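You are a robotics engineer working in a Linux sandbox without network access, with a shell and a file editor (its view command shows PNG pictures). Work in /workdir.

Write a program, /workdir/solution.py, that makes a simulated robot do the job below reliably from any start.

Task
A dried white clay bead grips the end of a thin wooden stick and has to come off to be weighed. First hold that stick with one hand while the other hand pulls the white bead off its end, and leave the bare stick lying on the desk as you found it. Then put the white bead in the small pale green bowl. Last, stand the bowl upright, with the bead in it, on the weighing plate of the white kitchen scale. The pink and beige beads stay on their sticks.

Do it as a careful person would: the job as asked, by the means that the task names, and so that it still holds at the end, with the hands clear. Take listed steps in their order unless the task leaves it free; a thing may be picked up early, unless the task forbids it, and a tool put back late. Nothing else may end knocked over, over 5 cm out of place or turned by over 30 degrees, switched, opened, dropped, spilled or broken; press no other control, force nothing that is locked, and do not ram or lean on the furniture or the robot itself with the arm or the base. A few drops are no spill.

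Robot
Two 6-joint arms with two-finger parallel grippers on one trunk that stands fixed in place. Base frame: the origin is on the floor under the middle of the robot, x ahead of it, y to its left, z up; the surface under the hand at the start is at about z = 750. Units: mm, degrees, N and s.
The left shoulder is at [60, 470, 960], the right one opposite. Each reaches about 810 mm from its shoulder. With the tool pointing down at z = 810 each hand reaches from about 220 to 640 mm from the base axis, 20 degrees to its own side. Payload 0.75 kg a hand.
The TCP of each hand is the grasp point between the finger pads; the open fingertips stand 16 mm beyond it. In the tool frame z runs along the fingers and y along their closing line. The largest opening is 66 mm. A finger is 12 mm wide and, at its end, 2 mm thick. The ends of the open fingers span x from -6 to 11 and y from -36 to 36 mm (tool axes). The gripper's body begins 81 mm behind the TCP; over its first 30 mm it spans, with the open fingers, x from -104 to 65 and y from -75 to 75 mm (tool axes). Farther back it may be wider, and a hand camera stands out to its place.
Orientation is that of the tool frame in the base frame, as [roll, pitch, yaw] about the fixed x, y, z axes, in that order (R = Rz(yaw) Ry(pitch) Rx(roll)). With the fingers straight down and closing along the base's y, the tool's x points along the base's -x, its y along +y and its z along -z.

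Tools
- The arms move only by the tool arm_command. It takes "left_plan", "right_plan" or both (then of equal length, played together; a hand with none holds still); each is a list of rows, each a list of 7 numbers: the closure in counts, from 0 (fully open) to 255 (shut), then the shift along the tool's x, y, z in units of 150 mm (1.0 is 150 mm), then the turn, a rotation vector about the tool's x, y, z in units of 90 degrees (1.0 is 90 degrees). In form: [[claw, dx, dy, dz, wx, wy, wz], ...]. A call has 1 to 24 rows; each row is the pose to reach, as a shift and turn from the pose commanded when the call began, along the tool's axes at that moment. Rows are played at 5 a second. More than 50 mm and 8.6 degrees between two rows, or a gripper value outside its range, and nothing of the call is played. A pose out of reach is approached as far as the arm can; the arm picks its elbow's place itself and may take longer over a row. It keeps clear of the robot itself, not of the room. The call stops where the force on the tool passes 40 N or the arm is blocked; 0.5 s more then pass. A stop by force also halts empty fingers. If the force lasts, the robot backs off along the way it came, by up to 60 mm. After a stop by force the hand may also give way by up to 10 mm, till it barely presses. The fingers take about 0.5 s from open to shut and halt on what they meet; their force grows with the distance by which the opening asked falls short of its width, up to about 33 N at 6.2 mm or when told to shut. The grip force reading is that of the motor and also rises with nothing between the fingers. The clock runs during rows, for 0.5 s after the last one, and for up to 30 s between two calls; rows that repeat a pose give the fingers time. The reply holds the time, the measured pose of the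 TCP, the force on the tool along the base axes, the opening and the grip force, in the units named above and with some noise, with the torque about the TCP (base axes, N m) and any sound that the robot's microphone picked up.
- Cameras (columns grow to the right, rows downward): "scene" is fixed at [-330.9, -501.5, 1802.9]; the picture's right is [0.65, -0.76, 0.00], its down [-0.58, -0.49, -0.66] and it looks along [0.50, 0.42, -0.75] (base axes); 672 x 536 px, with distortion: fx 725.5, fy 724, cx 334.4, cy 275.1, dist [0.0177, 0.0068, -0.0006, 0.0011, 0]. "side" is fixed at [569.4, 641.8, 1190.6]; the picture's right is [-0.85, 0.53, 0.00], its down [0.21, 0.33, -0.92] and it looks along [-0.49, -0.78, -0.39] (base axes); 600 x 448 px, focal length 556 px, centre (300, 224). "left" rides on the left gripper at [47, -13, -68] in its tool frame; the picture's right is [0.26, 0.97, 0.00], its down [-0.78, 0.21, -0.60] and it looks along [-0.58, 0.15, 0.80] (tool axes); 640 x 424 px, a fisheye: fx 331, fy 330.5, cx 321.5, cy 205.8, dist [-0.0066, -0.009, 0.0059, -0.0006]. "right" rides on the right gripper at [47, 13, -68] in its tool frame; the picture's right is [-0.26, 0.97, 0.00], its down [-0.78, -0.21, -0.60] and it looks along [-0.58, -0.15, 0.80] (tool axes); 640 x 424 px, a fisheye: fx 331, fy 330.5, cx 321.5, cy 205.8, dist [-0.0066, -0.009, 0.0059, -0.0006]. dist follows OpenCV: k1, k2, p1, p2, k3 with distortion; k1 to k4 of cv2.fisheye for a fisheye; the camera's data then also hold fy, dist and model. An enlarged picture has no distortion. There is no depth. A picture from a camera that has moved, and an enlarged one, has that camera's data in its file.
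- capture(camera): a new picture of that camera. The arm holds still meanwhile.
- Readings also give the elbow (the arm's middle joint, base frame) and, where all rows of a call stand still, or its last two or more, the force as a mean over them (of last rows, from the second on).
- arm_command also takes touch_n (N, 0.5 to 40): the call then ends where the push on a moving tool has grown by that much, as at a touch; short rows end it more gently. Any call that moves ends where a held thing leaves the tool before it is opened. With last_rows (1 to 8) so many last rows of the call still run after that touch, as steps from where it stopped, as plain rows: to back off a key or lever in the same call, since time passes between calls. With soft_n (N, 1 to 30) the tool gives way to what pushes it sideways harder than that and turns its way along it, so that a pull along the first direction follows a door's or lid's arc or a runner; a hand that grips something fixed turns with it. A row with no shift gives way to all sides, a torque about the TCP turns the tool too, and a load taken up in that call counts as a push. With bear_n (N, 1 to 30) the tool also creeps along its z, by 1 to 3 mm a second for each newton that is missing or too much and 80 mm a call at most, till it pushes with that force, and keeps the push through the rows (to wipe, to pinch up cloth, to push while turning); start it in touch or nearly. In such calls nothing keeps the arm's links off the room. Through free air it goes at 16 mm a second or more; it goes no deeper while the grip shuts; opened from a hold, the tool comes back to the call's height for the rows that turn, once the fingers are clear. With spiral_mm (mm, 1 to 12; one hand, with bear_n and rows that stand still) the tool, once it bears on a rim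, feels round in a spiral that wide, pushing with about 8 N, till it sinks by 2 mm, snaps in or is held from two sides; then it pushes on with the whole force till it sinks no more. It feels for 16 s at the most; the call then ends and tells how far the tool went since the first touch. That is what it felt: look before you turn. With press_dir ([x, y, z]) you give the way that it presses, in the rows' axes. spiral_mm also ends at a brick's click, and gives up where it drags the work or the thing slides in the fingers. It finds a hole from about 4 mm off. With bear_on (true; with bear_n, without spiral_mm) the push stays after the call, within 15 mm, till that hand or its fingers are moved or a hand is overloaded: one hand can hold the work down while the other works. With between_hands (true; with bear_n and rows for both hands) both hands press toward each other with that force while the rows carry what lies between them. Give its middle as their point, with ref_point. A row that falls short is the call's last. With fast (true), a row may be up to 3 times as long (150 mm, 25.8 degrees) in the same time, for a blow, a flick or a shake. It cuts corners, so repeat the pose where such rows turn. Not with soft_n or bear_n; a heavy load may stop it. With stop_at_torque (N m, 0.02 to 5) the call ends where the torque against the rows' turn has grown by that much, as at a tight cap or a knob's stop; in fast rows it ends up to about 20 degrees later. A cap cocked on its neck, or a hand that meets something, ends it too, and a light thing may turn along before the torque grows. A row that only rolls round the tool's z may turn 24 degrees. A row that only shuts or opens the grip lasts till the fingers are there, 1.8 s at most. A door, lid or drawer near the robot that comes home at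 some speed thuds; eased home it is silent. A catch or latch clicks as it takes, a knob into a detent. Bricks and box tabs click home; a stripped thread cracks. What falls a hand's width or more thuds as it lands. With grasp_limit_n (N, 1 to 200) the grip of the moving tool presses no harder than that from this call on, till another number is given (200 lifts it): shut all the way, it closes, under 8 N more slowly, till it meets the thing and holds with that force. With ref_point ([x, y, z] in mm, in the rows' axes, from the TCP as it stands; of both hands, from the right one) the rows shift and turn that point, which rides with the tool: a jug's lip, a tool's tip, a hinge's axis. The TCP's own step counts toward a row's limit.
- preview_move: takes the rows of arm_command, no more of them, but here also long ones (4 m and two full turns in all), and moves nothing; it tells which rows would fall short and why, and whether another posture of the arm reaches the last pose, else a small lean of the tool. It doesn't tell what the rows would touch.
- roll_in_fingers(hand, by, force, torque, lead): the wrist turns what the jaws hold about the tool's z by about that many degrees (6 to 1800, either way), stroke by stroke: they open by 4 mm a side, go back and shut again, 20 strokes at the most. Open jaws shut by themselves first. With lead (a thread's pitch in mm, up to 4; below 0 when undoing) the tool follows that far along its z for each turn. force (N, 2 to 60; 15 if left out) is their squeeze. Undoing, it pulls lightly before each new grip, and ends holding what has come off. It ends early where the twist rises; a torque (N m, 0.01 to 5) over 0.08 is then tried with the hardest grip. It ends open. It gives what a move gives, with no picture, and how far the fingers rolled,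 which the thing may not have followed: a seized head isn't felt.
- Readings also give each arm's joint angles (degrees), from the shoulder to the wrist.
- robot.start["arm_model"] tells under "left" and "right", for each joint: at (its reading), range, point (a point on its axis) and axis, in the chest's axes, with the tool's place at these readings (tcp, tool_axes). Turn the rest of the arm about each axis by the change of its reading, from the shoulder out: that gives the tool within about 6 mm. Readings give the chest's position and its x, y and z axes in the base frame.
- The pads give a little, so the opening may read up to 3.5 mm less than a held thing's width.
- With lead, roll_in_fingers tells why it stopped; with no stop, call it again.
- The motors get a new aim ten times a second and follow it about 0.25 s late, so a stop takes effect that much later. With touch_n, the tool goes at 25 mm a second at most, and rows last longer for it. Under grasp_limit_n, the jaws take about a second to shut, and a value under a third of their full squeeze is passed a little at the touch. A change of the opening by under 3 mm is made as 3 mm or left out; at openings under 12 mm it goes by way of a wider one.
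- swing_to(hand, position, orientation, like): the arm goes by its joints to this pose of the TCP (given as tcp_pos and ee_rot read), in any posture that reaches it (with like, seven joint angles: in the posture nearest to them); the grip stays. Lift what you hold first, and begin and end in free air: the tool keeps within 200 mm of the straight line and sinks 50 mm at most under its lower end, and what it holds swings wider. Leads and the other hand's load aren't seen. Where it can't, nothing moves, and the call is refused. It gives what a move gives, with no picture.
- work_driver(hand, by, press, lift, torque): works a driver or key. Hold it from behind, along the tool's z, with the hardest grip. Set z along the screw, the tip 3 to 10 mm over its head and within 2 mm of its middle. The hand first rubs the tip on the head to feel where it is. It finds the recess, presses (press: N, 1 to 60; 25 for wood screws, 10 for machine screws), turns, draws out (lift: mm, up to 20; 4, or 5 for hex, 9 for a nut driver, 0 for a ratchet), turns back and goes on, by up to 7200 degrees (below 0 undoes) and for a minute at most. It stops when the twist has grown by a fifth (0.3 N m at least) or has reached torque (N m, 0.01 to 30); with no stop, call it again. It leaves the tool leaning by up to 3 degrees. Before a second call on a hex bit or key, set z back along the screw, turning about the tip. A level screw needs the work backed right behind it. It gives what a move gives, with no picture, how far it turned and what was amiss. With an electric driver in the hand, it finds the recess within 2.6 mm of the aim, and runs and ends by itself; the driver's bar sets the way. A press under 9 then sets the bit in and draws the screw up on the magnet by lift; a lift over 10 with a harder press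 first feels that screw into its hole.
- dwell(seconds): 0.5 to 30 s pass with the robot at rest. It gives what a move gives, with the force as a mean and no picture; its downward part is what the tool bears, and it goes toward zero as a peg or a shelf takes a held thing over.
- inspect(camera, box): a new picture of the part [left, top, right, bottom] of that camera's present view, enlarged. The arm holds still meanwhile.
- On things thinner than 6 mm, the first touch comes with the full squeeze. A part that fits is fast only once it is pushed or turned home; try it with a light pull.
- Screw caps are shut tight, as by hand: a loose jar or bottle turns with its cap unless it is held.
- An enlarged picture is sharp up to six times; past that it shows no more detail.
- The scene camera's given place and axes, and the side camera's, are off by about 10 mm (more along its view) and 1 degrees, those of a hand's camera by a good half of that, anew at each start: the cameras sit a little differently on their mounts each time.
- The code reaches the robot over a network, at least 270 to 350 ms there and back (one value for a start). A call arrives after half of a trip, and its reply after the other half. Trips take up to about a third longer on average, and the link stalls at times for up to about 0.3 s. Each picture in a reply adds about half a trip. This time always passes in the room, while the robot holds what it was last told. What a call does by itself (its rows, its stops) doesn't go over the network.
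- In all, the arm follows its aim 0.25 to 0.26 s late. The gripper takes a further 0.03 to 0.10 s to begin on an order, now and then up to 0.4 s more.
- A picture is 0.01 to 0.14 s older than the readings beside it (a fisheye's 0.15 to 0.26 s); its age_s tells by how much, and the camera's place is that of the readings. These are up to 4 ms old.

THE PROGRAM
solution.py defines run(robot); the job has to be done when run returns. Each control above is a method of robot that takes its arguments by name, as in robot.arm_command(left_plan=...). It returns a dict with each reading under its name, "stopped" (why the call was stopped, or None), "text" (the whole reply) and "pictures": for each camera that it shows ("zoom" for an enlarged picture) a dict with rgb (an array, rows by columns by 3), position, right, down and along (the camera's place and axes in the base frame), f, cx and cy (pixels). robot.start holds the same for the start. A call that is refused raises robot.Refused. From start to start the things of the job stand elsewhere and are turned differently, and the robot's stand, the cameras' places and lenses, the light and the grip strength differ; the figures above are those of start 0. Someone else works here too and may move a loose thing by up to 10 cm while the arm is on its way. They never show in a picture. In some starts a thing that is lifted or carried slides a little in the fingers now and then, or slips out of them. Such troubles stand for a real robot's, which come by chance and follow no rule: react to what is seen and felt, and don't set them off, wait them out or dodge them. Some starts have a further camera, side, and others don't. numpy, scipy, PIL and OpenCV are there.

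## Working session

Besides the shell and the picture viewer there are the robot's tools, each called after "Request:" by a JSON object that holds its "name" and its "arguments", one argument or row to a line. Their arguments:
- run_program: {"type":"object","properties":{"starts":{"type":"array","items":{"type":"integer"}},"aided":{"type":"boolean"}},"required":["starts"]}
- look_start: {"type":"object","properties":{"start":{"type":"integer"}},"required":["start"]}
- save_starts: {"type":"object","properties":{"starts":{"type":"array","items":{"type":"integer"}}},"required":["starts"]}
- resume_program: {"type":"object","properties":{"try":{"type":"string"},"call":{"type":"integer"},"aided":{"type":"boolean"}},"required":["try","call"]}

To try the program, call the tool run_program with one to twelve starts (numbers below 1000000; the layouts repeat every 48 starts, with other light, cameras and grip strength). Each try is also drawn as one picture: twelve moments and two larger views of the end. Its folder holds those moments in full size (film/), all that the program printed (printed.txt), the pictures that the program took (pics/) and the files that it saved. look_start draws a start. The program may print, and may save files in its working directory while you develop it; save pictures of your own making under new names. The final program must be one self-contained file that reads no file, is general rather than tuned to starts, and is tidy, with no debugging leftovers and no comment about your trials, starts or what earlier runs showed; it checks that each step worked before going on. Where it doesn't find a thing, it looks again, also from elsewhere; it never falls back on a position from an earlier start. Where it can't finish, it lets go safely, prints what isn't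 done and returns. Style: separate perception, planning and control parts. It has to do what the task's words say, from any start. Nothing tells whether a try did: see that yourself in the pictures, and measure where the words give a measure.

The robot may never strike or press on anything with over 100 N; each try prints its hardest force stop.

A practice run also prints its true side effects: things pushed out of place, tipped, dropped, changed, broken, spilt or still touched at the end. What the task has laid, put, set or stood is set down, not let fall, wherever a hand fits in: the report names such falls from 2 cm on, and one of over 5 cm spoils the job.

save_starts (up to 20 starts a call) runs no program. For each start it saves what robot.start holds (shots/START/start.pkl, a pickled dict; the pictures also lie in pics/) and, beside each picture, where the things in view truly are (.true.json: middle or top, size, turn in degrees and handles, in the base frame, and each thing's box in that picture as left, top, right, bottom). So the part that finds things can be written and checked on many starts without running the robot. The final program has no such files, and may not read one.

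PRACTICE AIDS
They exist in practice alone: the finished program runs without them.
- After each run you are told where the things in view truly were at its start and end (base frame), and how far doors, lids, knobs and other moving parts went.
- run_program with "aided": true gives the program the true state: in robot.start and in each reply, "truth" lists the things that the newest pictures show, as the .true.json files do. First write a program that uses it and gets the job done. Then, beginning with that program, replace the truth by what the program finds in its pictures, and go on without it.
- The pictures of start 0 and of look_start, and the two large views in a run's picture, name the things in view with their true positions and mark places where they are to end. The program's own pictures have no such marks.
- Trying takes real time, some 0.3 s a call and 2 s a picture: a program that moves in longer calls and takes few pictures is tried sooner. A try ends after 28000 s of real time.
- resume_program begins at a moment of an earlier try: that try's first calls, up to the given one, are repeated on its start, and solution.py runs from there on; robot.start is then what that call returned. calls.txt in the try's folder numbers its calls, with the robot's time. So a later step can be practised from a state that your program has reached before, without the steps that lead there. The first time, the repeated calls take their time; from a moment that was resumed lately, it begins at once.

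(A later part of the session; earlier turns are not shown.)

```bash
cd /workdir; ls; cat mk.sh; wc -l src/*.py dev/*.py; cat src/a_head.py src/b_see.py
```

```text
dev
mk.sh
mont.py
pics
runs
shots
solution.py
src
start0
summ.py
#!/bin/bash
# mk.sh [debug]
cd /workdir
if [ "$1" = debug ]; then cat src/*.py dev/debug.py $2 > solution.py; else cat src/*.py > solution.py; fi
python3 -c "import solution" && wc -l solution.py; date
   84 src/a_head.py
  377 src/b_see.py
  192 src/c_plan.py
  148 src/d_control.py
  294 src/e_job.py
   42 dev/debug.py
   84 dev/exp_base.py
   11 dev/lib.py
    9 dev/show.py
   12 dev/t_coarse.py
   39 dev/t_fine.py
    7 dev/tr.py
 1299 total
"""Pull the white bead off its stick, put it in the bowl, stand the bowl on the scale.

The file has four parts: perception (pictures to places), planning (places to poses),
control (poses to arm commands) and the job itself. Units: mm, degrees, N; base frame.
"""
from collections import namedtuple

import cv2
import numpy as np
from scipy.optimize import least_squares
from scipy.spatial.transform import Rotation

# The things of the job.
DESK_Z = 750.0
BEAD_RADIUS, BEAD_HALF_LENGTH = 10.5, 11.5
STICK_RADIUS, STICK_LENGTH = 2.0, 79.0
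BOWL_RADIUS, BOWL_HEIGHT, BOWL_FLOOR = 41.5, 33.0, 7.0
BOWL_WALL, BOWL_FLARE = 3.0, 18.0
SCALE_LENGTH, SCALE_WIDTH, SCALE_HEIGHT, SCALE_CORNER = 160.0, 120.0, 18.0, 16.0
PLATE_OFFSET = 18.0

# The robot.
FULL_OPENING = 66.0
TIP_X, TIP_Z = 3.3, 16.0
PLATFORM_FRONT, PLATFORM_TOP = 178.0, 835.0
WORK_AREA = ((170.0, 600.0), (-480.0, 480.0))

UP = np.array([0.0, 0.0, 1.0])
Pose = namedtuple("Pose", "p R")
Sighting = namedtuple("Sighting", "p heading score normal", defaults=[UP])


class Setback(Exception):
    """A step did not work out; it may be tried again."""


def expect(condition, complaint):
    if not condition:
        raise Setback(complaint)


def unit(v):
    return v / np.linalg.norm(v, axis=-1, keepdims=True)


def level(angle):
    """The horizontal unit vector(s) at this azimuth."""
    a = np.radians(angle)
    return np.stack([np.cos(a), np.sin(a), np.zeros_like(a)], -1)


def azimuth(v):
    return float(np.degrees(np.arctan2(v[1], v[0])))


def wrap(angle):
    return (angle + 180.0) % 360.0 - 180.0


def turn(vector):
    return Rotation.from_rotvec(vector, degrees=True).as_matrix()


def turn_vector(R):
    return Rotation.from_matrix(R).as_rotvec(degrees=True)


def turn_between(a, b):
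    return Rotation.align_vectors([b], [a])[0].as_matrix()


def angle_between(a, b):
    return float(np.degrees(np.arccos(np.clip(unit(a) @ unit(b), -1, 1))))


def span(a, b):
    """Horizontal distance."""
    return float(np.hypot(a[0] - b[0], a[1] - b[1]))


def at_height(p, z):
    return np.array([p[0], p[1], z], float)


# ======================================================================================
# Perception
# ======================================================================================

# Colours as (blueness, greenness): log ratios of the channels, less those of the desk.
COLOURS = {"desk": (0.0, 0.0), "white": (0.125, 0.03), "glaze": (0.18, 0.12),
           "mat": (0.23, 0.08)}
DISPLAY_COLOUR = (0.11, 0.105)


class Camera:
    """The geometry of one picture."""

    def __init__(self, picture):
        self.position = np.array(picture["position"], float)
        axes = np.array([picture["right"], picture["down"], picture["along"]], float).T
        self.axes = Rotation.from_matrix(axes).as_matrix()
        self.focal = np.array([picture["f"], picture.get("fy", picture["f"])], float)
        self.centre = np.array([picture["cx"], picture["cy"]], float)
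        self.fisheye = picture.get("model") == "fisheye"
        self.dist = np.zeros(5)
        given = np.array(picture.get("dist", []), float)[:5]
        self.dist[:len(given)] = given

    def project(self, points):
        x, y, z = np.moveaxis((points - self.position) @ self.axes, -1, 0)
        k = self.dist
        if self.fisheye:
            r = np.hypot(x, y) + 1e-9
            angle = np.minimum(np.arctan2(r, z), 1.5)
            gain = angle * np.polyval([k[3], k[2], k[1], k[0], 1.0], angle ** 2) / r
            x, y = x * gain, y * gain
        else:
            x, y = np.clip([x, y] / np.maximum(z, 1e-3), -1.2, 1.2)
            r2 = x * x + y * y
            gain = np.polyval([k[4], k[1], k[0], 1.0], r2)
            x, y = (x * gain + 2 * k[2] * x * y + k[3] * (r2 + 2 * x * x),
                    y * gain + 2 * k[3] * x * y + k[2] * (r2 + 2 * y * y))
        return np.stack([x, y], -1) * self.focal + self.centre


def sample(image, pixels):
    """The image's values at these pixels; zero outside it."""
    grid = pixels.astype(np.float32).reshape(len(pixels), -1, 2)
    return cv2.remap(image, grid, None, cv2.INTER_LINEAR).reshape(pixels.shape[:-1])


class View(Camera):
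    """A picture, with each pixel's likeness (0 to 1) to the materials of the job."""

    def __init__(self, picture, shift=np.zeros(3)):
        super().__init__(picture)
        self.position = self.position + shift
        log = np.log(cv2.GaussianBlur(picture["rgb"].astype(np.float32), (0, 0), 0.8) + 4)
        light = log.mean(2)
        blue = log[..., 2] - (log[..., 0] + log[..., 1]) / 2
        green = log[..., 1] - log[..., 0]
        desk = self._desk_colour(light, blue, green)
        light, blue, green = light - desk[0], blue - desk[1], green - desk[2]
        bare = (light > -0.7) & (np.hypot(blue, green) < 0.06)
        weight = self._smooth(bare) + 0.05
        light, blue, green = (c - self._smooth(c * bare) / weight for c in (light, blue, green))

        def closeness(colour):
            return np.exp(-((blue - colour[0]) ** 2 + (1.5 * (green - colour[1])) ** 2) / 0.004)

        votes = {name: closeness(colour) for name, colour in COLOURS.items()}
        total = sum(votes.values()) + 0.01
        self.maps = {name: vote / total for name, vote in votes.items()}
        self.maps["display"] = closeness(DISPLAY_COLOUR)
        self.maps["wood"] = np.clip((-blue - 0.06) / 0.16, 0, 1)
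        self.lit = np.clip((light + 0.9) / 0.2, 0, 1)

    @staticmethod
    def _smooth(image):
        small = cv2.resize(image.astype(np.float32), None, fx=0.125, fy=0.125,
                           interpolation=cv2.INTER_AREA)
        return cv2.resize(cv2.GaussianBlur(small, (0, 0), 4), image.shape[::-1])

    def _desk_colour(self, *channels):
        """The common colour of the work area that is not another common one's white or mat."""
        pixels = self.project(ground_grid(WORK_AREA, DESK_Z, 5.0))
        seen = sample(np.ones_like(channels[0]), pixels) > 0.99
        values = np.stack([sample(c, pixels)[seen] if seen.sum() > 200 else c[::4, ::4].ravel()
                           for c in channels], 1)
        values = values[values[:, 0] > np.percentile(values[:, 0], 90) - 0.55]
        edges = np.arange(-0.805, 0.81, 0.01)
        counts = cv2.GaussianBlur(np.histogram2d(*values[:, 1:].T, edges)[0], (0, 0), 2)
        merit = counts.copy()
        for name in ("white", "glaze", "mat"):
            offset = np.round(np.array(COLOURS[name]) * 100).astype(int)
            merit -= 6 * np.roll(counts, offset, (0, 1))
        colour = np.r_[0, edges[list(np.unravel_index(merit.argmax(), merit.shape))]]
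        for _ in range(4):
            gap = np.linalg.norm(values[:, 1:] - colour[1:], axis=1)
            colour = np.median(values[gap <= max(0.05, gap.min())], 0)
        return colour.astype(np.float32)

    def hide(self, points):
        """Leave out the part of the picture that a thing with these corners covers."""
        hull = cv2.convexHull(self.project(points).round().astype(np.int32))
        cv2.fillConvexPoly(self.lit, hull, 0.0)

    def likeness(self, name):
        """A material's map, or with "not" before its name the opposite."""
        return 1 - self.maps[name[4:]] if name.startswith("not ") else self.maps[name]

    def share(self, name, points):
        """How much of the material shows at these points, and what part of them is seen."""
        pixels = self.project(points)
        seen = sample(self.lit, pixels)
        return float((sample(self.likeness(name), pixels) * seen).sum() / (seen.sum() + 1e-6)), \
            float(seen.mean())


def ground_grid(area, z, step):
    x, y = np.meshgrid(*(np.arange(low, high, step) for low, high in area), indexing="ij")
    return np.stack([x, y, np.full_like(x, z)], -1)


def around(point, radius):
    return tuple((c - radius, c + radius) for c in point[:2])


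def box_distance(u, v, length, width, corner):
    """Signed distance from a rectangle with rounded corners."""
    a, b = np.abs(u) - length / 2 + corner, np.abs(v) - width / 2 + corner
    return np.hypot(np.maximum(a, 0), np.maximum(b, 0)) + np.minimum(np.maximum(a, b), 0) - corner


def scale_distance(u, v):
    return box_distance(u + PLATE_OFFSET, v, SCALE_LENGTH, SCALE_WIDTH, SCALE_CORNER)


def ring(inner, outer):
    return lambda u, v: (np.hypot(u, v) >= inner) & (np.hypot(u, v) <= outer)


def strip(start, end, inner, outer):
    return lambda u, v: (u >= start) & (u <= end) & (np.abs(v) >= inner) & (np.abs(v) <= outer)


# What a thing looks like from above: which material shows in which region (u along the
# thing's heading, v across) and how much that counts; then the height at which it is
# seen, the grid step, the pattern's radius and the headings to try.
Pattern = namedtuple("Pattern", "parts height step size headings")
BEAD = Pattern([("white", ring(0, 8), 1), ("not white", ring(16, 22), 1),
                ("not white", ring(17, 28), 1), ("not mat", ring(16, 22), 0.5)],
               BEAD_RADIUS, 1.5, 29, [0])
BEAD_ON_STICK = Pattern([("white", ring(0, 8), 1), ("not white", ring(16, 22), 1),
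                         ("wood", strip(20, 65, 0, 1.6), 0.8), ("desk", strip(0, 65, 16, 22), 0.7),
                         ("not wood", strip(20, 65, 7, 12), 1)],
                        BEAD_RADIUS - 2, 1.5, 69, range(0, 360, 4))
BARE_STICK = Pattern([("wood", strip(-36, 36, 0, 1.6), 1), ("desk", strip(-36, 36, 7, 13), 1),
                      ("not wood", lambda u, v: strip(45, 55, 0, 2)(np.abs(u), v), 1)],
                     STICK_RADIUS, 1.5, 56, range(0, 180, 3))
BOWL = Pattern([("glaze", ring(0, 36), 1), ("not glaze", ring(48, 60), 1),
                ("not mat", ring(48, 60), 0.7)], BOWL_HEIGHT, 3.0, 61, [0])
SCALE = Pattern([("white", lambda u, v: (scale_distance(u, v) < -6) & (u > -60), 1),
                 ("white", lambda u, v: (np.abs(scale_distance(u, v) + 9) < 5) & (u > -60), 1),
                 ("not white", lambda u, v: np.abs(scale_distance(u, v) - 13) < 7, 1),
                 ("desk", lambda u, v: np.abs(scale_distance(u, v) - 13) < 7, 0.6),
                 ("display", lambda u, v: strip(-90, -70, 0, 30)(u, v - 4), 0.7)],
                SCALE_HEIGHT, 4.0, 135, range(0, 360, 6))


def search(view, pattern, area=WORK_AREA, floor=DESK_Z):
    """The place and heading in the area at which the pattern fits the view best."""
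    half = int(pattern.size / pattern.step) + 1
    margin = half * pattern.step
    grid = ground_grid([(low - margin, high + margin) for low, high in area],
                       floor + pattern.height, pattern.step)
    pixels = view.project(grid)
    seen = sample(view.lit, pixels)
    layers = [sample(view.likeness(name), pixels) * seen for name, _, _ in pattern.parts]
    x, y = (np.indices((2 * half + 1,) * 2) - half) * pattern.step
    best = Sighting(grid[0, 0], 0.0, -1.0)
    for heading in pattern.headings:
        c, s, _ = level(heading)
        score = 1.0
        for layer, (_, region, weight) in zip(layers, pattern.parts):
            mask = region(c * x + s * y, c * y - s * x).astype(np.float32)
            mask /= mask.sum()
            shown = cv2.matchTemplate(seen, mask, cv2.TM_CCORR)
            met = cv2.matchTemplate(layer, mask, cv2.TM_CCORR) / np.maximum(0.4, 0.85 * shown + 0.15)
            score = score * (1 - weight + weight * met)
        i, j = np.unravel_index(score.argmax(), score.shape)
        if score[i, j] > best.score:
            best = Sighting(grid[i + half, j + half], float(heading), float(score[i, j]))
    return best


def trace_edges(inside, valid, pixels, normals, reach):
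    """Along each outward normal: how far off the map falls most steeply, and if clearly."""
    width = 3
    steps = np.arange(-reach - width, reach + width + 1.0)
    lines = pixels[:, None] + steps[:, None] * normals[:, None]
    kernel = np.float32([[1] * width + [0] + [-1] * width]) / width
    fall = cv2.filter2D(sample(inside, lines), -1, kernel)
    fall *= cv2.erode(sample(valid, lines), np.ones((1, 2 * width + 1))) > 0.5
    fall, steps = fall[:, width:-width], steps[width:-width]
    peak = (fall * (1 - 0.3 * np.abs(steps) / reach)).argmax(1)
    weight = np.maximum(fall, 0) ** 2 * (np.abs(steps - steps[peak][:, None]) <= 2) + 1e-9
    return weight @ steps / weight.sum(1), fall[np.arange(len(peak)), peak] > 0.4


def fit_outline(camera, inside, valid, outline, guess, spread, reaches):
    """Adjust a model till its outline lies on the edges of a map.

    outline(parameters) gives points of the outline, points a little further along it and
    points a little outside it. Returns the parameters and the part of the outline that
    was confirmed.
    """
    guess = np.array(guess, float)
    parameters, confirmed = guess, 0.0
    for reach in reaches:
        pixels, ahead, outside = (camera.project(p) for p in outline(parameters))
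        normals = unit(ahead - pixels)[:, ::-1] * [1, -1]
        normals *= np.sign(((outside - pixels) * normals).sum(1))[:, None]
        offsets, clear = trace_edges(inside, valid, pixels, normals, reach)
        if clear.sum() < 6:
            return parameters, 0.0
        edges = pixels + offsets[:, None] * normals

        def misses(x):
            return ((camera.project(outline(x)[0]) - edges) * normals).sum(1)[clear]

        parameters = least_squares(lambda x: np.r_[misses(x), (x - guess) / spread], parameters,
                                   loss="cauchy", f_scale=max(1.0, reach / 5)).x
        confirmed = float((np.abs(misses(parameters)) < 2).sum() / len(clear))
    return parameters, confirmed


def circle(centre, normal, radius, count=72):
    a = unit(np.cross(normal, [0.6, 0.8, 0.0] if abs(normal[2]) > 0.5 else UP))
    c, s, _ = level(np.linspace(0, 360, count, endpoint=False)).T
    out = np.outer(c, a) + np.outer(s, np.cross(normal, a))
    points = centre + radius * out
    return points, points + 0.01 * radius * np.cross(normal, out), points + 0.05 * radius * out


def pixels_across(view, point, size):
    return max(4, int(size * view.focal[0] / np.linalg.norm(point - view.position)))


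def measure_bead(view, guess, axis=None):
    """The bead's centre from its outline; its apparent size gives the distance."""
    if axis is None:
        shape = np.eye(3) * (2 * BEAD_RADIUS + BEAD_HALF_LENGTH) / 3
    else:
        shape = np.eye(3) * BEAD_RADIUS + np.outer(axis, axis) * (BEAD_HALF_LENGTH - BEAD_RADIUS)

    def outline(centre):
        eye = np.linalg.solve(shape, view.position - centre)
        far = eye @ eye
        return [centre + p @ shape for p in circle(eye / far, unit(eye), np.sqrt(1 - 1 / far))]

    reach = pixels_across(view, guess, 5)
    centre, confirmed = fit_outline(view, view.maps["white"], view.lit, outline, guess, 15.0,
                                    [reach, reach, 4, 3])
    return Sighting(centre, 0.0, confirmed)


def stick_axis(heading, with_bead):
    """The direction of a stick on the desk, from its blunt end to its point."""
    return unit(level(heading) - UP * with_bead * (BEAD_RADIUS - STICK_RADIUS) / STICK_LENGTH)


def measure_stick(view, sighting, with_bead):
    """Centre the sighted line on the wood."""
    reach = np.arange(18, 66, 2.0) if with_bead else np.arange(-32, 33, 2.0)
    across = np.arange(-6, 6.1, 0.25)
    side = level(sighting.heading + 90)
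    line = sighting.p + np.outer(reach, stick_axis(sighting.heading, with_bead))
    pixels = view.project(line[:, None] + across[:, None] * side)
    seen = sample(view.lit, pixels)
    wood = sample(view.maps["wood"], pixels) * seen
    offsets = wood ** 2 @ across / ((wood ** 2).sum(1) + 1e-6)
    near = np.abs(across - offsets[:, None]) < 3
    good = (wood.max(1) > 0.5) & ((near * (1 - seen)).max(1) < 0.5)
    if good.sum() < 6:
        return sighting._replace(score=0.0)
    slope, shift = np.polyfit(reach[good], offsets[good], 1)
    return Sighting(sighting.p + shift * side, sighting.heading + np.degrees(np.arctan(slope)),
                    sighting.score)


def measure_bowl(view, guess):
    """The centre and the normal of the bowl's rim."""
    def outline(x):
        return circle(x[:3], unit(np.array([x[3], x[4], 1.0])), BOWL_RADIUS, 90)

    reach = pixels_across(view, guess, 10)
    glaze = view.maps["glaze"] + 0.6 * view.maps["mat"] + 0.4 * view.maps["white"]
    x, confirmed = fit_outline(view, glaze, view.lit, outline, np.r_[guess, 0, 0],
                               np.array([15, 15, 10, 0.04, 0.04]), [reach, reach // 2 + 2, 5, 3])
    return Sighting(x[:3], 0.0, confirmed, unit(np.array([x[3], x[4], 1.0])))


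def measure_scale(view, sighting):
    """The middle of the weighing plate, from the scale's outline."""
    out = level(np.linspace(0, 360, 120, endpoint=False))
    radii = np.arange(40, 110, 0.1)
    gaps = box_distance(out[:, :1] * radii, out[:, 1:2] * radii,
                        SCALE_LENGTH, SCALE_WIDTH, SCALE_CORNER)
    rim = out * radii[np.abs(gaps).argmin(1)][:, None] - [PLATE_OFFSET, 0, 0]

    def outline(x):
        R = turn([x[4], x[5], 0]) @ turn(x[3] * UP)
        along = np.roll(rim, -1, 0) - np.roll(rim, 1, 0)
        return [x[:3] + p @ R.T for p in (rim, rim + 0.1 * along, rim + out)]

    reach = pixels_across(view, sighting.p, 12)
    x, confirmed = fit_outline(view, view.maps["white"], view.lit, outline,
                               np.r_[sighting.p, sighting.heading, 0, 0],
                               np.array([15, 15, 8, 6, 2.5, 2.5]), [reach, reach // 2 + 2, 5, 3])
    return Sighting(x[:3], x[3], confirmed)


def refine_threaded_stick(view, rough):
    bead = measure_bead(view, rough.p + STICK_RADIUS * UP, stick_axis(rough.heading, True))
    return measure_stick(view, bead._replace(heading=rough.heading), True)


# A thing is seen where its pattern scores `fit` and its measured outline scores `outline`.
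Thing = namedtuple("Thing", "name pattern fit outline refine")
THREADED_STICK = Thing("stick with the white bead", BEAD_ON_STICK, 0.4, 0.4,
                       refine_threaded_stick)
STICK = Thing("bare stick", BARE_STICK, 0.45, 0.45,
              lambda view, rough: measure_stick(view, rough, False))
WHITE_BEAD = Thing("white bead", BEAD, 0.5, 0.5, lambda view, rough: measure_bead(view, rough.p))
GREEN_BOWL = Thing("bowl", BOWL, 0.3, 0.25, lambda view, rough: measure_bowl(view, rough.p))
WHITE_SCALE = Thing("scale", SCALE, 0.2, 0.35, measure_scale)


def sight(view, thing, area, floor=DESK_Z):
    """The thing's measured place in the area, or None."""
    rough = search(view, thing.pattern, area, floor)
    if rough.score < thing.fit:
        return None
    fine = thing.refine(view, rough)
    return fine if fine.score >= thing.outline and abs(fine.p[2] - rough.p[2]) < 28 else None


def finger_outline(opening):
    """Points along both fingertips' silhouettes, in the tool frame, as for fit_outline."""
    corners = np.array([[12.4, 10.8, -4.0], [8.3, 2.3, TIP_Z], [8.3, 0.0, TIP_Z],
                        [-1.4, 0.0, TIP_Z], [-8.4, 1.8, -4.0]])
    middle = np.array([3.0, 3.0, 0.0])
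    points, ahead = [], []
    for a, b in ((0, 1), (2, 3), (3, 4)):
        for t in np.linspace(0.1, 0.9, 10):
            points.append(corners[a] + t * (corners[b] - corners[a]))
            ahead.append(points[-1] + 0.05 * (corners[b] - corners[a]))
    points = np.array(points)
    return [np.vstack([(p + [0, opening / 2, 0]) * [1, side, 1] for side in (-1, 1)])
            for p in (points, np.array(ahead), points + 0.8 * unit(points - middle))]


def locate_camera(picture, tool, opening):
    """How far a hand's camera sits from its stated place (tool axes), judged by the fingers."""
    camera = Camera(picture)
    grey = cv2.GaussianBlur(picture["rgb"].astype(np.float32).mean(2), (0, 0), 0.8)
    dark = np.clip(1.6 - 2.0 * grey / np.percentile(grey, 85), 0, 1).astype(np.float32)
    model = finger_outline(opening)

    def outline(shift):
        return [tool.p + (p - shift) @ tool.R.T for p in model]

    shifts = (np.indices((25,) * 3).reshape(3, -1, 1).transpose(1, 2, 0) - 12) * 1.5
    points, _, outside = outline(shifts)
    contrast = (sample(dark, camera.project(points - 2 * (outside - points)))
                - sample(dark, camera.project(points + 2 * (outside - points)))).mean(1)
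    return fit_outline(camera, dark, np.ones_like(dark), outline, shifts[contrast.argmax(), 0],
                       5.0, [8, 4, 3])
```

```bash
cd /workdir; cat src/c_plan.py src/d_control.py
```

```text
# ======================================================================================
# Planning
# ======================================================================================

SHOULDERS = {"left": np.array([60.0, 470.0, 960.0]), "right": np.array([60.0, -470.0, 960.0])}
OTHER = {"left": "right", "right": "left"}
UPPER_ARM, FOREARM, HAND = 305.8, 300.0, 199.7
# Joints: waist, upper arm's dip, elbow's bend, forearm's roll, wrist's pitch, hand's spin.
JOINT_LOW = np.array([-110.0, -150.0, 34.0, -165.0, 15.0, -168.0])
JOINT_HIGH = np.array([110.0, -12.0, 150.0, 165.0, 120.0, 168.0])
# Outer corners of the gripper's body, and its camera's place, in the tool frame.
BODY = np.array([[x, side * y, z] for side in (-1, 1) for x, y, z in (
    (-104, 25, -96), (-111, 25, -117), (-35, 75, -81), (35, 75, -81), (65, 30, -60))], float)
CAMERA_X, CAMERA_Z = 47.0, -68.0
# Where in the fingers each thing is held.
FINGERTIPS = np.array([TIP_X, 0.0, TIP_Z])
BEAD_SEAT = np.array([TIP_X, 0.0, 7.0])
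STICK_SEAT = np.array([TIP_X, 0.0, 10.0])
RIM_SEAT = np.array([TIP_X, 0.0, 4.0])
PULL_POINT = np.array([350.0, 0.0, 818.0])
LEANS = range(0, 41, 5)


def forearm_axes(waist, dip):
    return turn(waist * UP) @ turn([0.0, 90.0 + dip, 0.0])


def pose_of(hand, joints):
    waist, dip, bend = joints[:3]
    forearm = forearm_axes(waist, dip + bend)
    R = forearm @ Rotation.from_euler("ZYZ", joints[3:], degrees=True).as_matrix()
    return Pose(SHOULDERS[hand] + UPPER_ARM * forearm_axes(waist, dip)[:, 2]
                + FOREARM * forearm[:, 2] + HAND * R[:, 2], R)


def joints_of(hand, pose):
    wrist = pose.p - HAND * pose.R[:, 2] - SHOULDERS[hand]
    bend = np.arccos(np.clip((wrist @ wrist - UPPER_ARM ** 2 - FOREARM ** 2)
                             / (2 * UPPER_ARM * FOREARM), -1, 1))
    dip = -np.arctan2(wrist[2], np.hypot(*wrist[:2])) \
        - np.arctan2(FOREARM * np.sin(bend), UPPER_ARM + FOREARM * np.cos(bend))
    waist, dip, bend = azimuth(wrist), np.degrees(dip), np.degrees(bend)
    rest = Rotation.from_matrix(forearm_axes(waist, dip + bend).T @ pose.R)
    return np.r_[waist, dip, bend, rest.as_euler("ZYZ", degrees=True)]


def to_tool(pose, point):
    return (point - pose.p) @ pose.R


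def to_base(pose, point):
    return pose.p + point @ pose.R.T


def pointing_down(camera_side):
    """Tool axes with the fingers straight down and the camera toward this azimuth."""
    return turn(camera_side * UP) @ np.diag([1.0, -1.0, -1.0])


def leaned(R, toward, angle):
    """The axes tipped so that the wrist goes toward this azimuth."""
    return turn(np.cross(UP, level(toward)) * angle) @ R


def placed(R, tool_point, point):
    """The pose with these axes that brings a point of the tool to a point of the room."""
    return Pose(point - R @ tool_point, R)


def shifted(pose, shift):
    return Pose(pose.p + shift, pose.R)


def backed(pose, distance):
    return shifted(pose, -distance * pose.R[:, 2])


def homeward(hand, point):
    return azimuth(SHOULDERS[hand] - point)


def strain(hand, pose):
    """Zero for an easy pose, more near a joint's end or the robot's platform, else infinite."""
    joints = joints_of(hand, pose)
    slack = np.minimum(joints - JOINT_LOW, JOINT_HIGH - joints)
    body = to_base(pose, BODY)
    room = np.maximum(body[:, 0] - PLATFORM_FRONT, body[:, 2] - PLATFORM_TOP).min()
    if slack.min() < 0 or room < 6:
        return np.inf
    return np.maximum(12 - slack, 0).sum() + max(22 - room, 0)


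def easiest(hand, options, present):
    """Of (pose, drawback) pairs the pose with the least drawback, strain and wrist travel."""
    wrist = joints_of(hand, present)[3:]
    costs = [drawback + strain(hand, pose) + np.abs(joints_of(hand, pose)[3:] - wrist).sum() / 25
             for pose, drawback in options]
    expect(np.isfinite(min(costs)), "out of reach")
    return options[int(np.argmin(costs))][0]


def rest_pose(hand, height=930.0):
    point = np.array([310.0, 0.72 * SHOULDERS[hand][1], height])
    return Pose(point, pointing_down(homeward(hand, point)))


def viewpoint(hand, R, point, depth, present):
    """A pose with about these axes whose camera sees the point clear of the fingers."""
    seat = np.array([CAMERA_X - 0.25 * (depth - CAMERA_Z), 0.0, depth])
    return easiest(hand, [(placed(leaned(turn(yaw * UP) @ R, homeward(hand, point), lean),
                                  seat, point), 2 * lean + 2 * abs(yaw))
                          for lean in LEANS for yaw in (0, -10, 10)], present)


def stick_grasp(hand, middle, heading, present):
    """Fingertips on the desk astride the stick's middle, the camera over its blunt end."""
    return easiest(hand, [(placed(leaned(pointing_down(heading + 180 + yaw),
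                                         homeward(hand, middle), lean), FINGERTIPS, middle),
                           lean + 3 * abs(yaw))
                          for lean in range(0, 31, 3) for yaw in (0, -7, 7, -14, 14)], present)


def bead_grasp(hand, centre, present, neighbour=None):
    """The bead between the fingers, which close across the way to a neighbour if it has one."""
    home = homeward(hand, centre)
    options = []
    for yaw in range(-150, 151, 15):
        crowding = 0 if neighbour is None else 20 * abs(
            level(home + yaw + 90) @ unit(neighbour - centre))
        options += [(placed(leaned(pointing_down(home + yaw), home, lean), BEAD_SEAT, centre),
                     lean + crowding) for lean in LEANS]
    return easiest(hand, options, present)


def holding_pose(bead_in_hand):
    """The left hand offers the bead to the right one, the stick sloping up toward it."""
    return placed(leaned(pointing_down(-90), 90, 30), bead_in_hand, PULL_POINT)


def pulling_pose(bead):
    return placed(leaned(pointing_down(90), -90, 40), BEAD_SEAT, bead)


def rim_grasps(rim, normal):
    """Poses that pinch the bowl's wall, the fingers along its flare."""
    tilt = turn_between(UP, normal)
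    return [placed(tilt @ leaned(pointing_down(side + flip), side, BOWL_FLARE), RIM_SEAT,
                   rim + (BOWL_RADIUS - BOWL_WALL / 2) * tilt @ level(side))
            for side in range(0, 360, 10) for flip in (-90, 90)]


def rim_grasp(hand, bowl, present):
    return easiest(hand, [(pose, strain(hand, backed(pose, 45)))
                          for pose in rim_grasps(bowl.p, bowl.normal)], present)


def bowl_strain(hand, rim):
    """How hard it is for this hand to take or leave the bowl here."""
    return min(strain(hand, pose) + strain(hand, backed(pose, 45))
               for pose in rim_grasps(rim, UP))


def bowl_placing(hand, R, rim_in_hand, rim, present):
    """The pose, with these axes turned about the vertical, that brings the held rim there."""
    poses = [placed(turn(yaw * UP) @ R, rim_in_hand, rim) for yaw in range(-180, 180, 10)]
    return easiest(hand, [(pose, strain(hand, backed(pose, 45))) for pose in poses], present)


def relay_spots(bowl):
    """Places where one hand can leave the bowl for the other, the handiest first."""
    rims = ground_grid(((240, 441), (-190, 21)), DESK_Z + BOWL_HEIGHT, 20.0).reshape(-1, 3)
    costs = np.array([span(rim, bowl) + 8 * sum(bowl_strain(hand, rim) for hand in SHOULDERS)
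                      if span(rim, SHOULDERS["left"]) < 670 else np.inf for rim in rims])
    return [rims[i] for i in np.argsort(costs) if np.isfinite(costs[i])]


def path(hand, start, goal, shares):
    """Poses on a straight line, turning the way that the joints can follow."""
    first, last = joints_of(hand, start), joints_of(hand, goal)
    twist = turn_vector(goal.R @ start.R.T)
    direct = np.linalg.norm(twist) < 45 and np.abs(last - first).max() < 120
    return [Pose(start.p + t * (goal.p - start.p), turn(t * twist) @ start.R if direct
                 else pose_of(hand, first + t * (last - first)).R) for t in shares]


def path_length(hand, start, goal):
    """In mm, with a degree counted as five."""
    poses = path(hand, start, goal, np.linspace(0, 1, 7))
    return sum(max(np.linalg.norm(b.p - a.p), 5 * np.linalg.norm(turn_vector(b.R @ a.R.T)))
               for a, b in zip(poses, poses[1:]))


# ======================================================================================
# Control
# ======================================================================================

# How far friction leaves each joint behind its command.
JOINT_LAG = np.array([0.1, 0.9, 0.4, 0.15, 0.25, 0.15])
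ROW_SHIFT, ROW_TURN, MOST_ROWS = 49.0, 8.4, 24
BRISK, CAREFUL, GENTLE = 35.0, 20.0, 8.0


class Arm:
    """One arm: its readings, the pose that it is meant to have and the one it was told."""

    def __init__(self, hand, start):
        self.hand = hand
        self.claw = 0.0
        self.read(start)
        self.forget_command()

    def read(self, reply):
        self.pose = Pose(np.array(reply[self.hand + "_tcp_pos"], float), Rotation.from_euler(
            "xyz", reply[self.hand + "_ee_rot"], degrees=True).as_matrix())
        self.opening = reply[self.hand + "_gripper_width"]

    def forget_command(self):
        self.aim = self.command = self.pose
        self.sense = np.zeros(6)

    def grips(self, least):
        """Whether the fingers were told to shut and something keeps them this far apart."""
        return self.claw == 255 and self.opening > least

    def commands_for(self, start, poses):
        """Commands that lead each joint by its lag, in the sense in which it is to turn."""
        before, commands = joints_of(self.hand, start), []
        for pose in poses:
            joints = joints_of(self.hand, pose)
            moves = np.abs(joints - before) > 0.04
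            self.sense = np.where(moves, np.sign(joints - before), self.sense)
            before = np.where(moves, joints, before)
            commands.append(pose_of(self.hand, joints + JOINT_LAG * self.sense))
        self.aim = poses[-1]
        return commands

    def absorb_error(self):
        """After a free move, count what is left of the error as an offset of the commands."""
        error = joints_of(self.hand, self.pose) - joints_of(self.hand, self.aim)
        self.command = pose_of(self.hand, joints_of(self.hand, self.command) + 0.7 * error)

    def rows_for(self, commands):
        R = self.command.R
        rows = [[float(x) for x in (self.claw, *to_tool(self.command, pose.p) / 150,
                                    *turn_vector(R.T @ pose.R) / 90)] for pose in commands]
        self.command = commands[-1]
        return rows


class Motion:
    """Moves the arms and works the grippers."""

    def __init__(self, robot):
        self.robot = robot
        self.arms = {hand: Arm(hand, robot.start) for hand in SHOULDERS}

    def move(self, goals, step=BRISK, within=None, touching=False):
        """Take each hand to its goal; with `within`, correct till it is that near."""
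        for _ in range(4):
            starts = {hand: self.arms[hand].aim if touching else self.arms[hand].pose
                      for hand in goals}
            length = max(path_length(hand, starts[hand], goals[hand]) for hand in goals)
            count = int(1.2 * length / step) + 2
            shares = 1 - (1 - np.arange(1, count + 1) / count) ** 1.5
            self.play({hand: self.arms[hand].commands_for(
                starts[hand], path(hand, starts[hand], goal, shares))
                for hand, goal in goals.items()})
            for hand in () if touching else goals:
                self.arms[hand].absorb_error()
            if within is None or all(np.linalg.norm(self.arms[hand].pose.p - goal.p) < within
                                     for hand, goal in goals.items()):
                return

    def rise(self, hand, height, step=BRISK):
        """Go straight up to this height, if the hand is below it."""
        pose = self.arms[hand].pose
        if pose.p[2] < height - 8:
            self.move({hand: Pose(at_height(pose.p, height), pose.R)}, step)

    def touch_down(self, hand, pose, press):
        """Sink to the pose and a little on, till something holds the hand up."""
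        arm = self.arms[hand]
        for depth in press + np.arange(0.0, 13.0, 3.0):
            self.move({hand: shifted(pose, -depth * UP)}, GENTLE, touching=True)
            if arm.pose.p[2] - arm.aim.p[2] > 2.5:
                return

    def relax(self, hand):
        """Stop pressing: command the pose that the hand has."""
        arm = self.arms[hand]
        arm.aim, arm.sense = arm.pose, np.zeros(6)
        self.play({hand: [arm.pose]})

    def grip(self, hand, opening):
        arm = self.arms[hand]
        arm.claw = 255 * (1 - opening / FULL_OPENING)
        self.play({hand: [arm.command] * 3})

    def play(self, commands):
        """Send the commands, split into rows and calls of the sizes that are allowed."""
        fine = {hand: [] for hand in commands}
        before = [self.arms[hand].command for hand in commands]
        for poses in zip(*commands.values()):
            twists = [turn_vector(b.R @ a.R.T) for a, b in zip(before, poses)]
            count = 1 + int(max(*(np.linalg.norm(twists, axis=1) / ROW_TURN),
                                *(np.linalg.norm(b.p - a.p) / ROW_SHIFT
                                  for a, b in zip(before, poses))))
            for hand, a, b, twist in zip(commands, before, poses, twists):
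                fine[hand] += [Pose(a.p + t * (b.p - a.p), turn(t * twist) @ a.R)
                               for t in np.arange(1, count + 1) / count]
            before = poses
        for first in range(0, len(fine[hand]), MOST_ROWS):
            reply = self.robot.arm_command(**{
                hand + "_plan": self.arms[hand].rows_for(poses[first:first + MOST_ROWS])
                for hand, poses in fine.items()})
            for arm in self.arms.values():
                arm.read(reply)
            if reply["stopped"]:
                for hand in commands:
                    self.arms[hand].forget_command()
                raise Setback("a move was stopped: %s" % reply["stopped"])


class Cameras:
    """Takes pictures; those of the hands' cameras are placed by the fingers they show."""

    def __init__(self, robot, arms):
        self.robot, self.arms = robot, arms
        pictures = robot.start["pictures"]
        self.fixed = [name for name in ("scene", "side") if name in pictures]
        self.shifts = {hand: locate_camera(pictures[hand], arm.pose, arm.opening)[0]
                       for hand, arm in arms.items()}

    def view(self, name):
        picture = self.robot.capture(camera=name)["pictures"][name]
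        if name in self.arms:
            return View(picture, self.arms[name].pose.R @ self.shifts[name])
        return View(picture)
```

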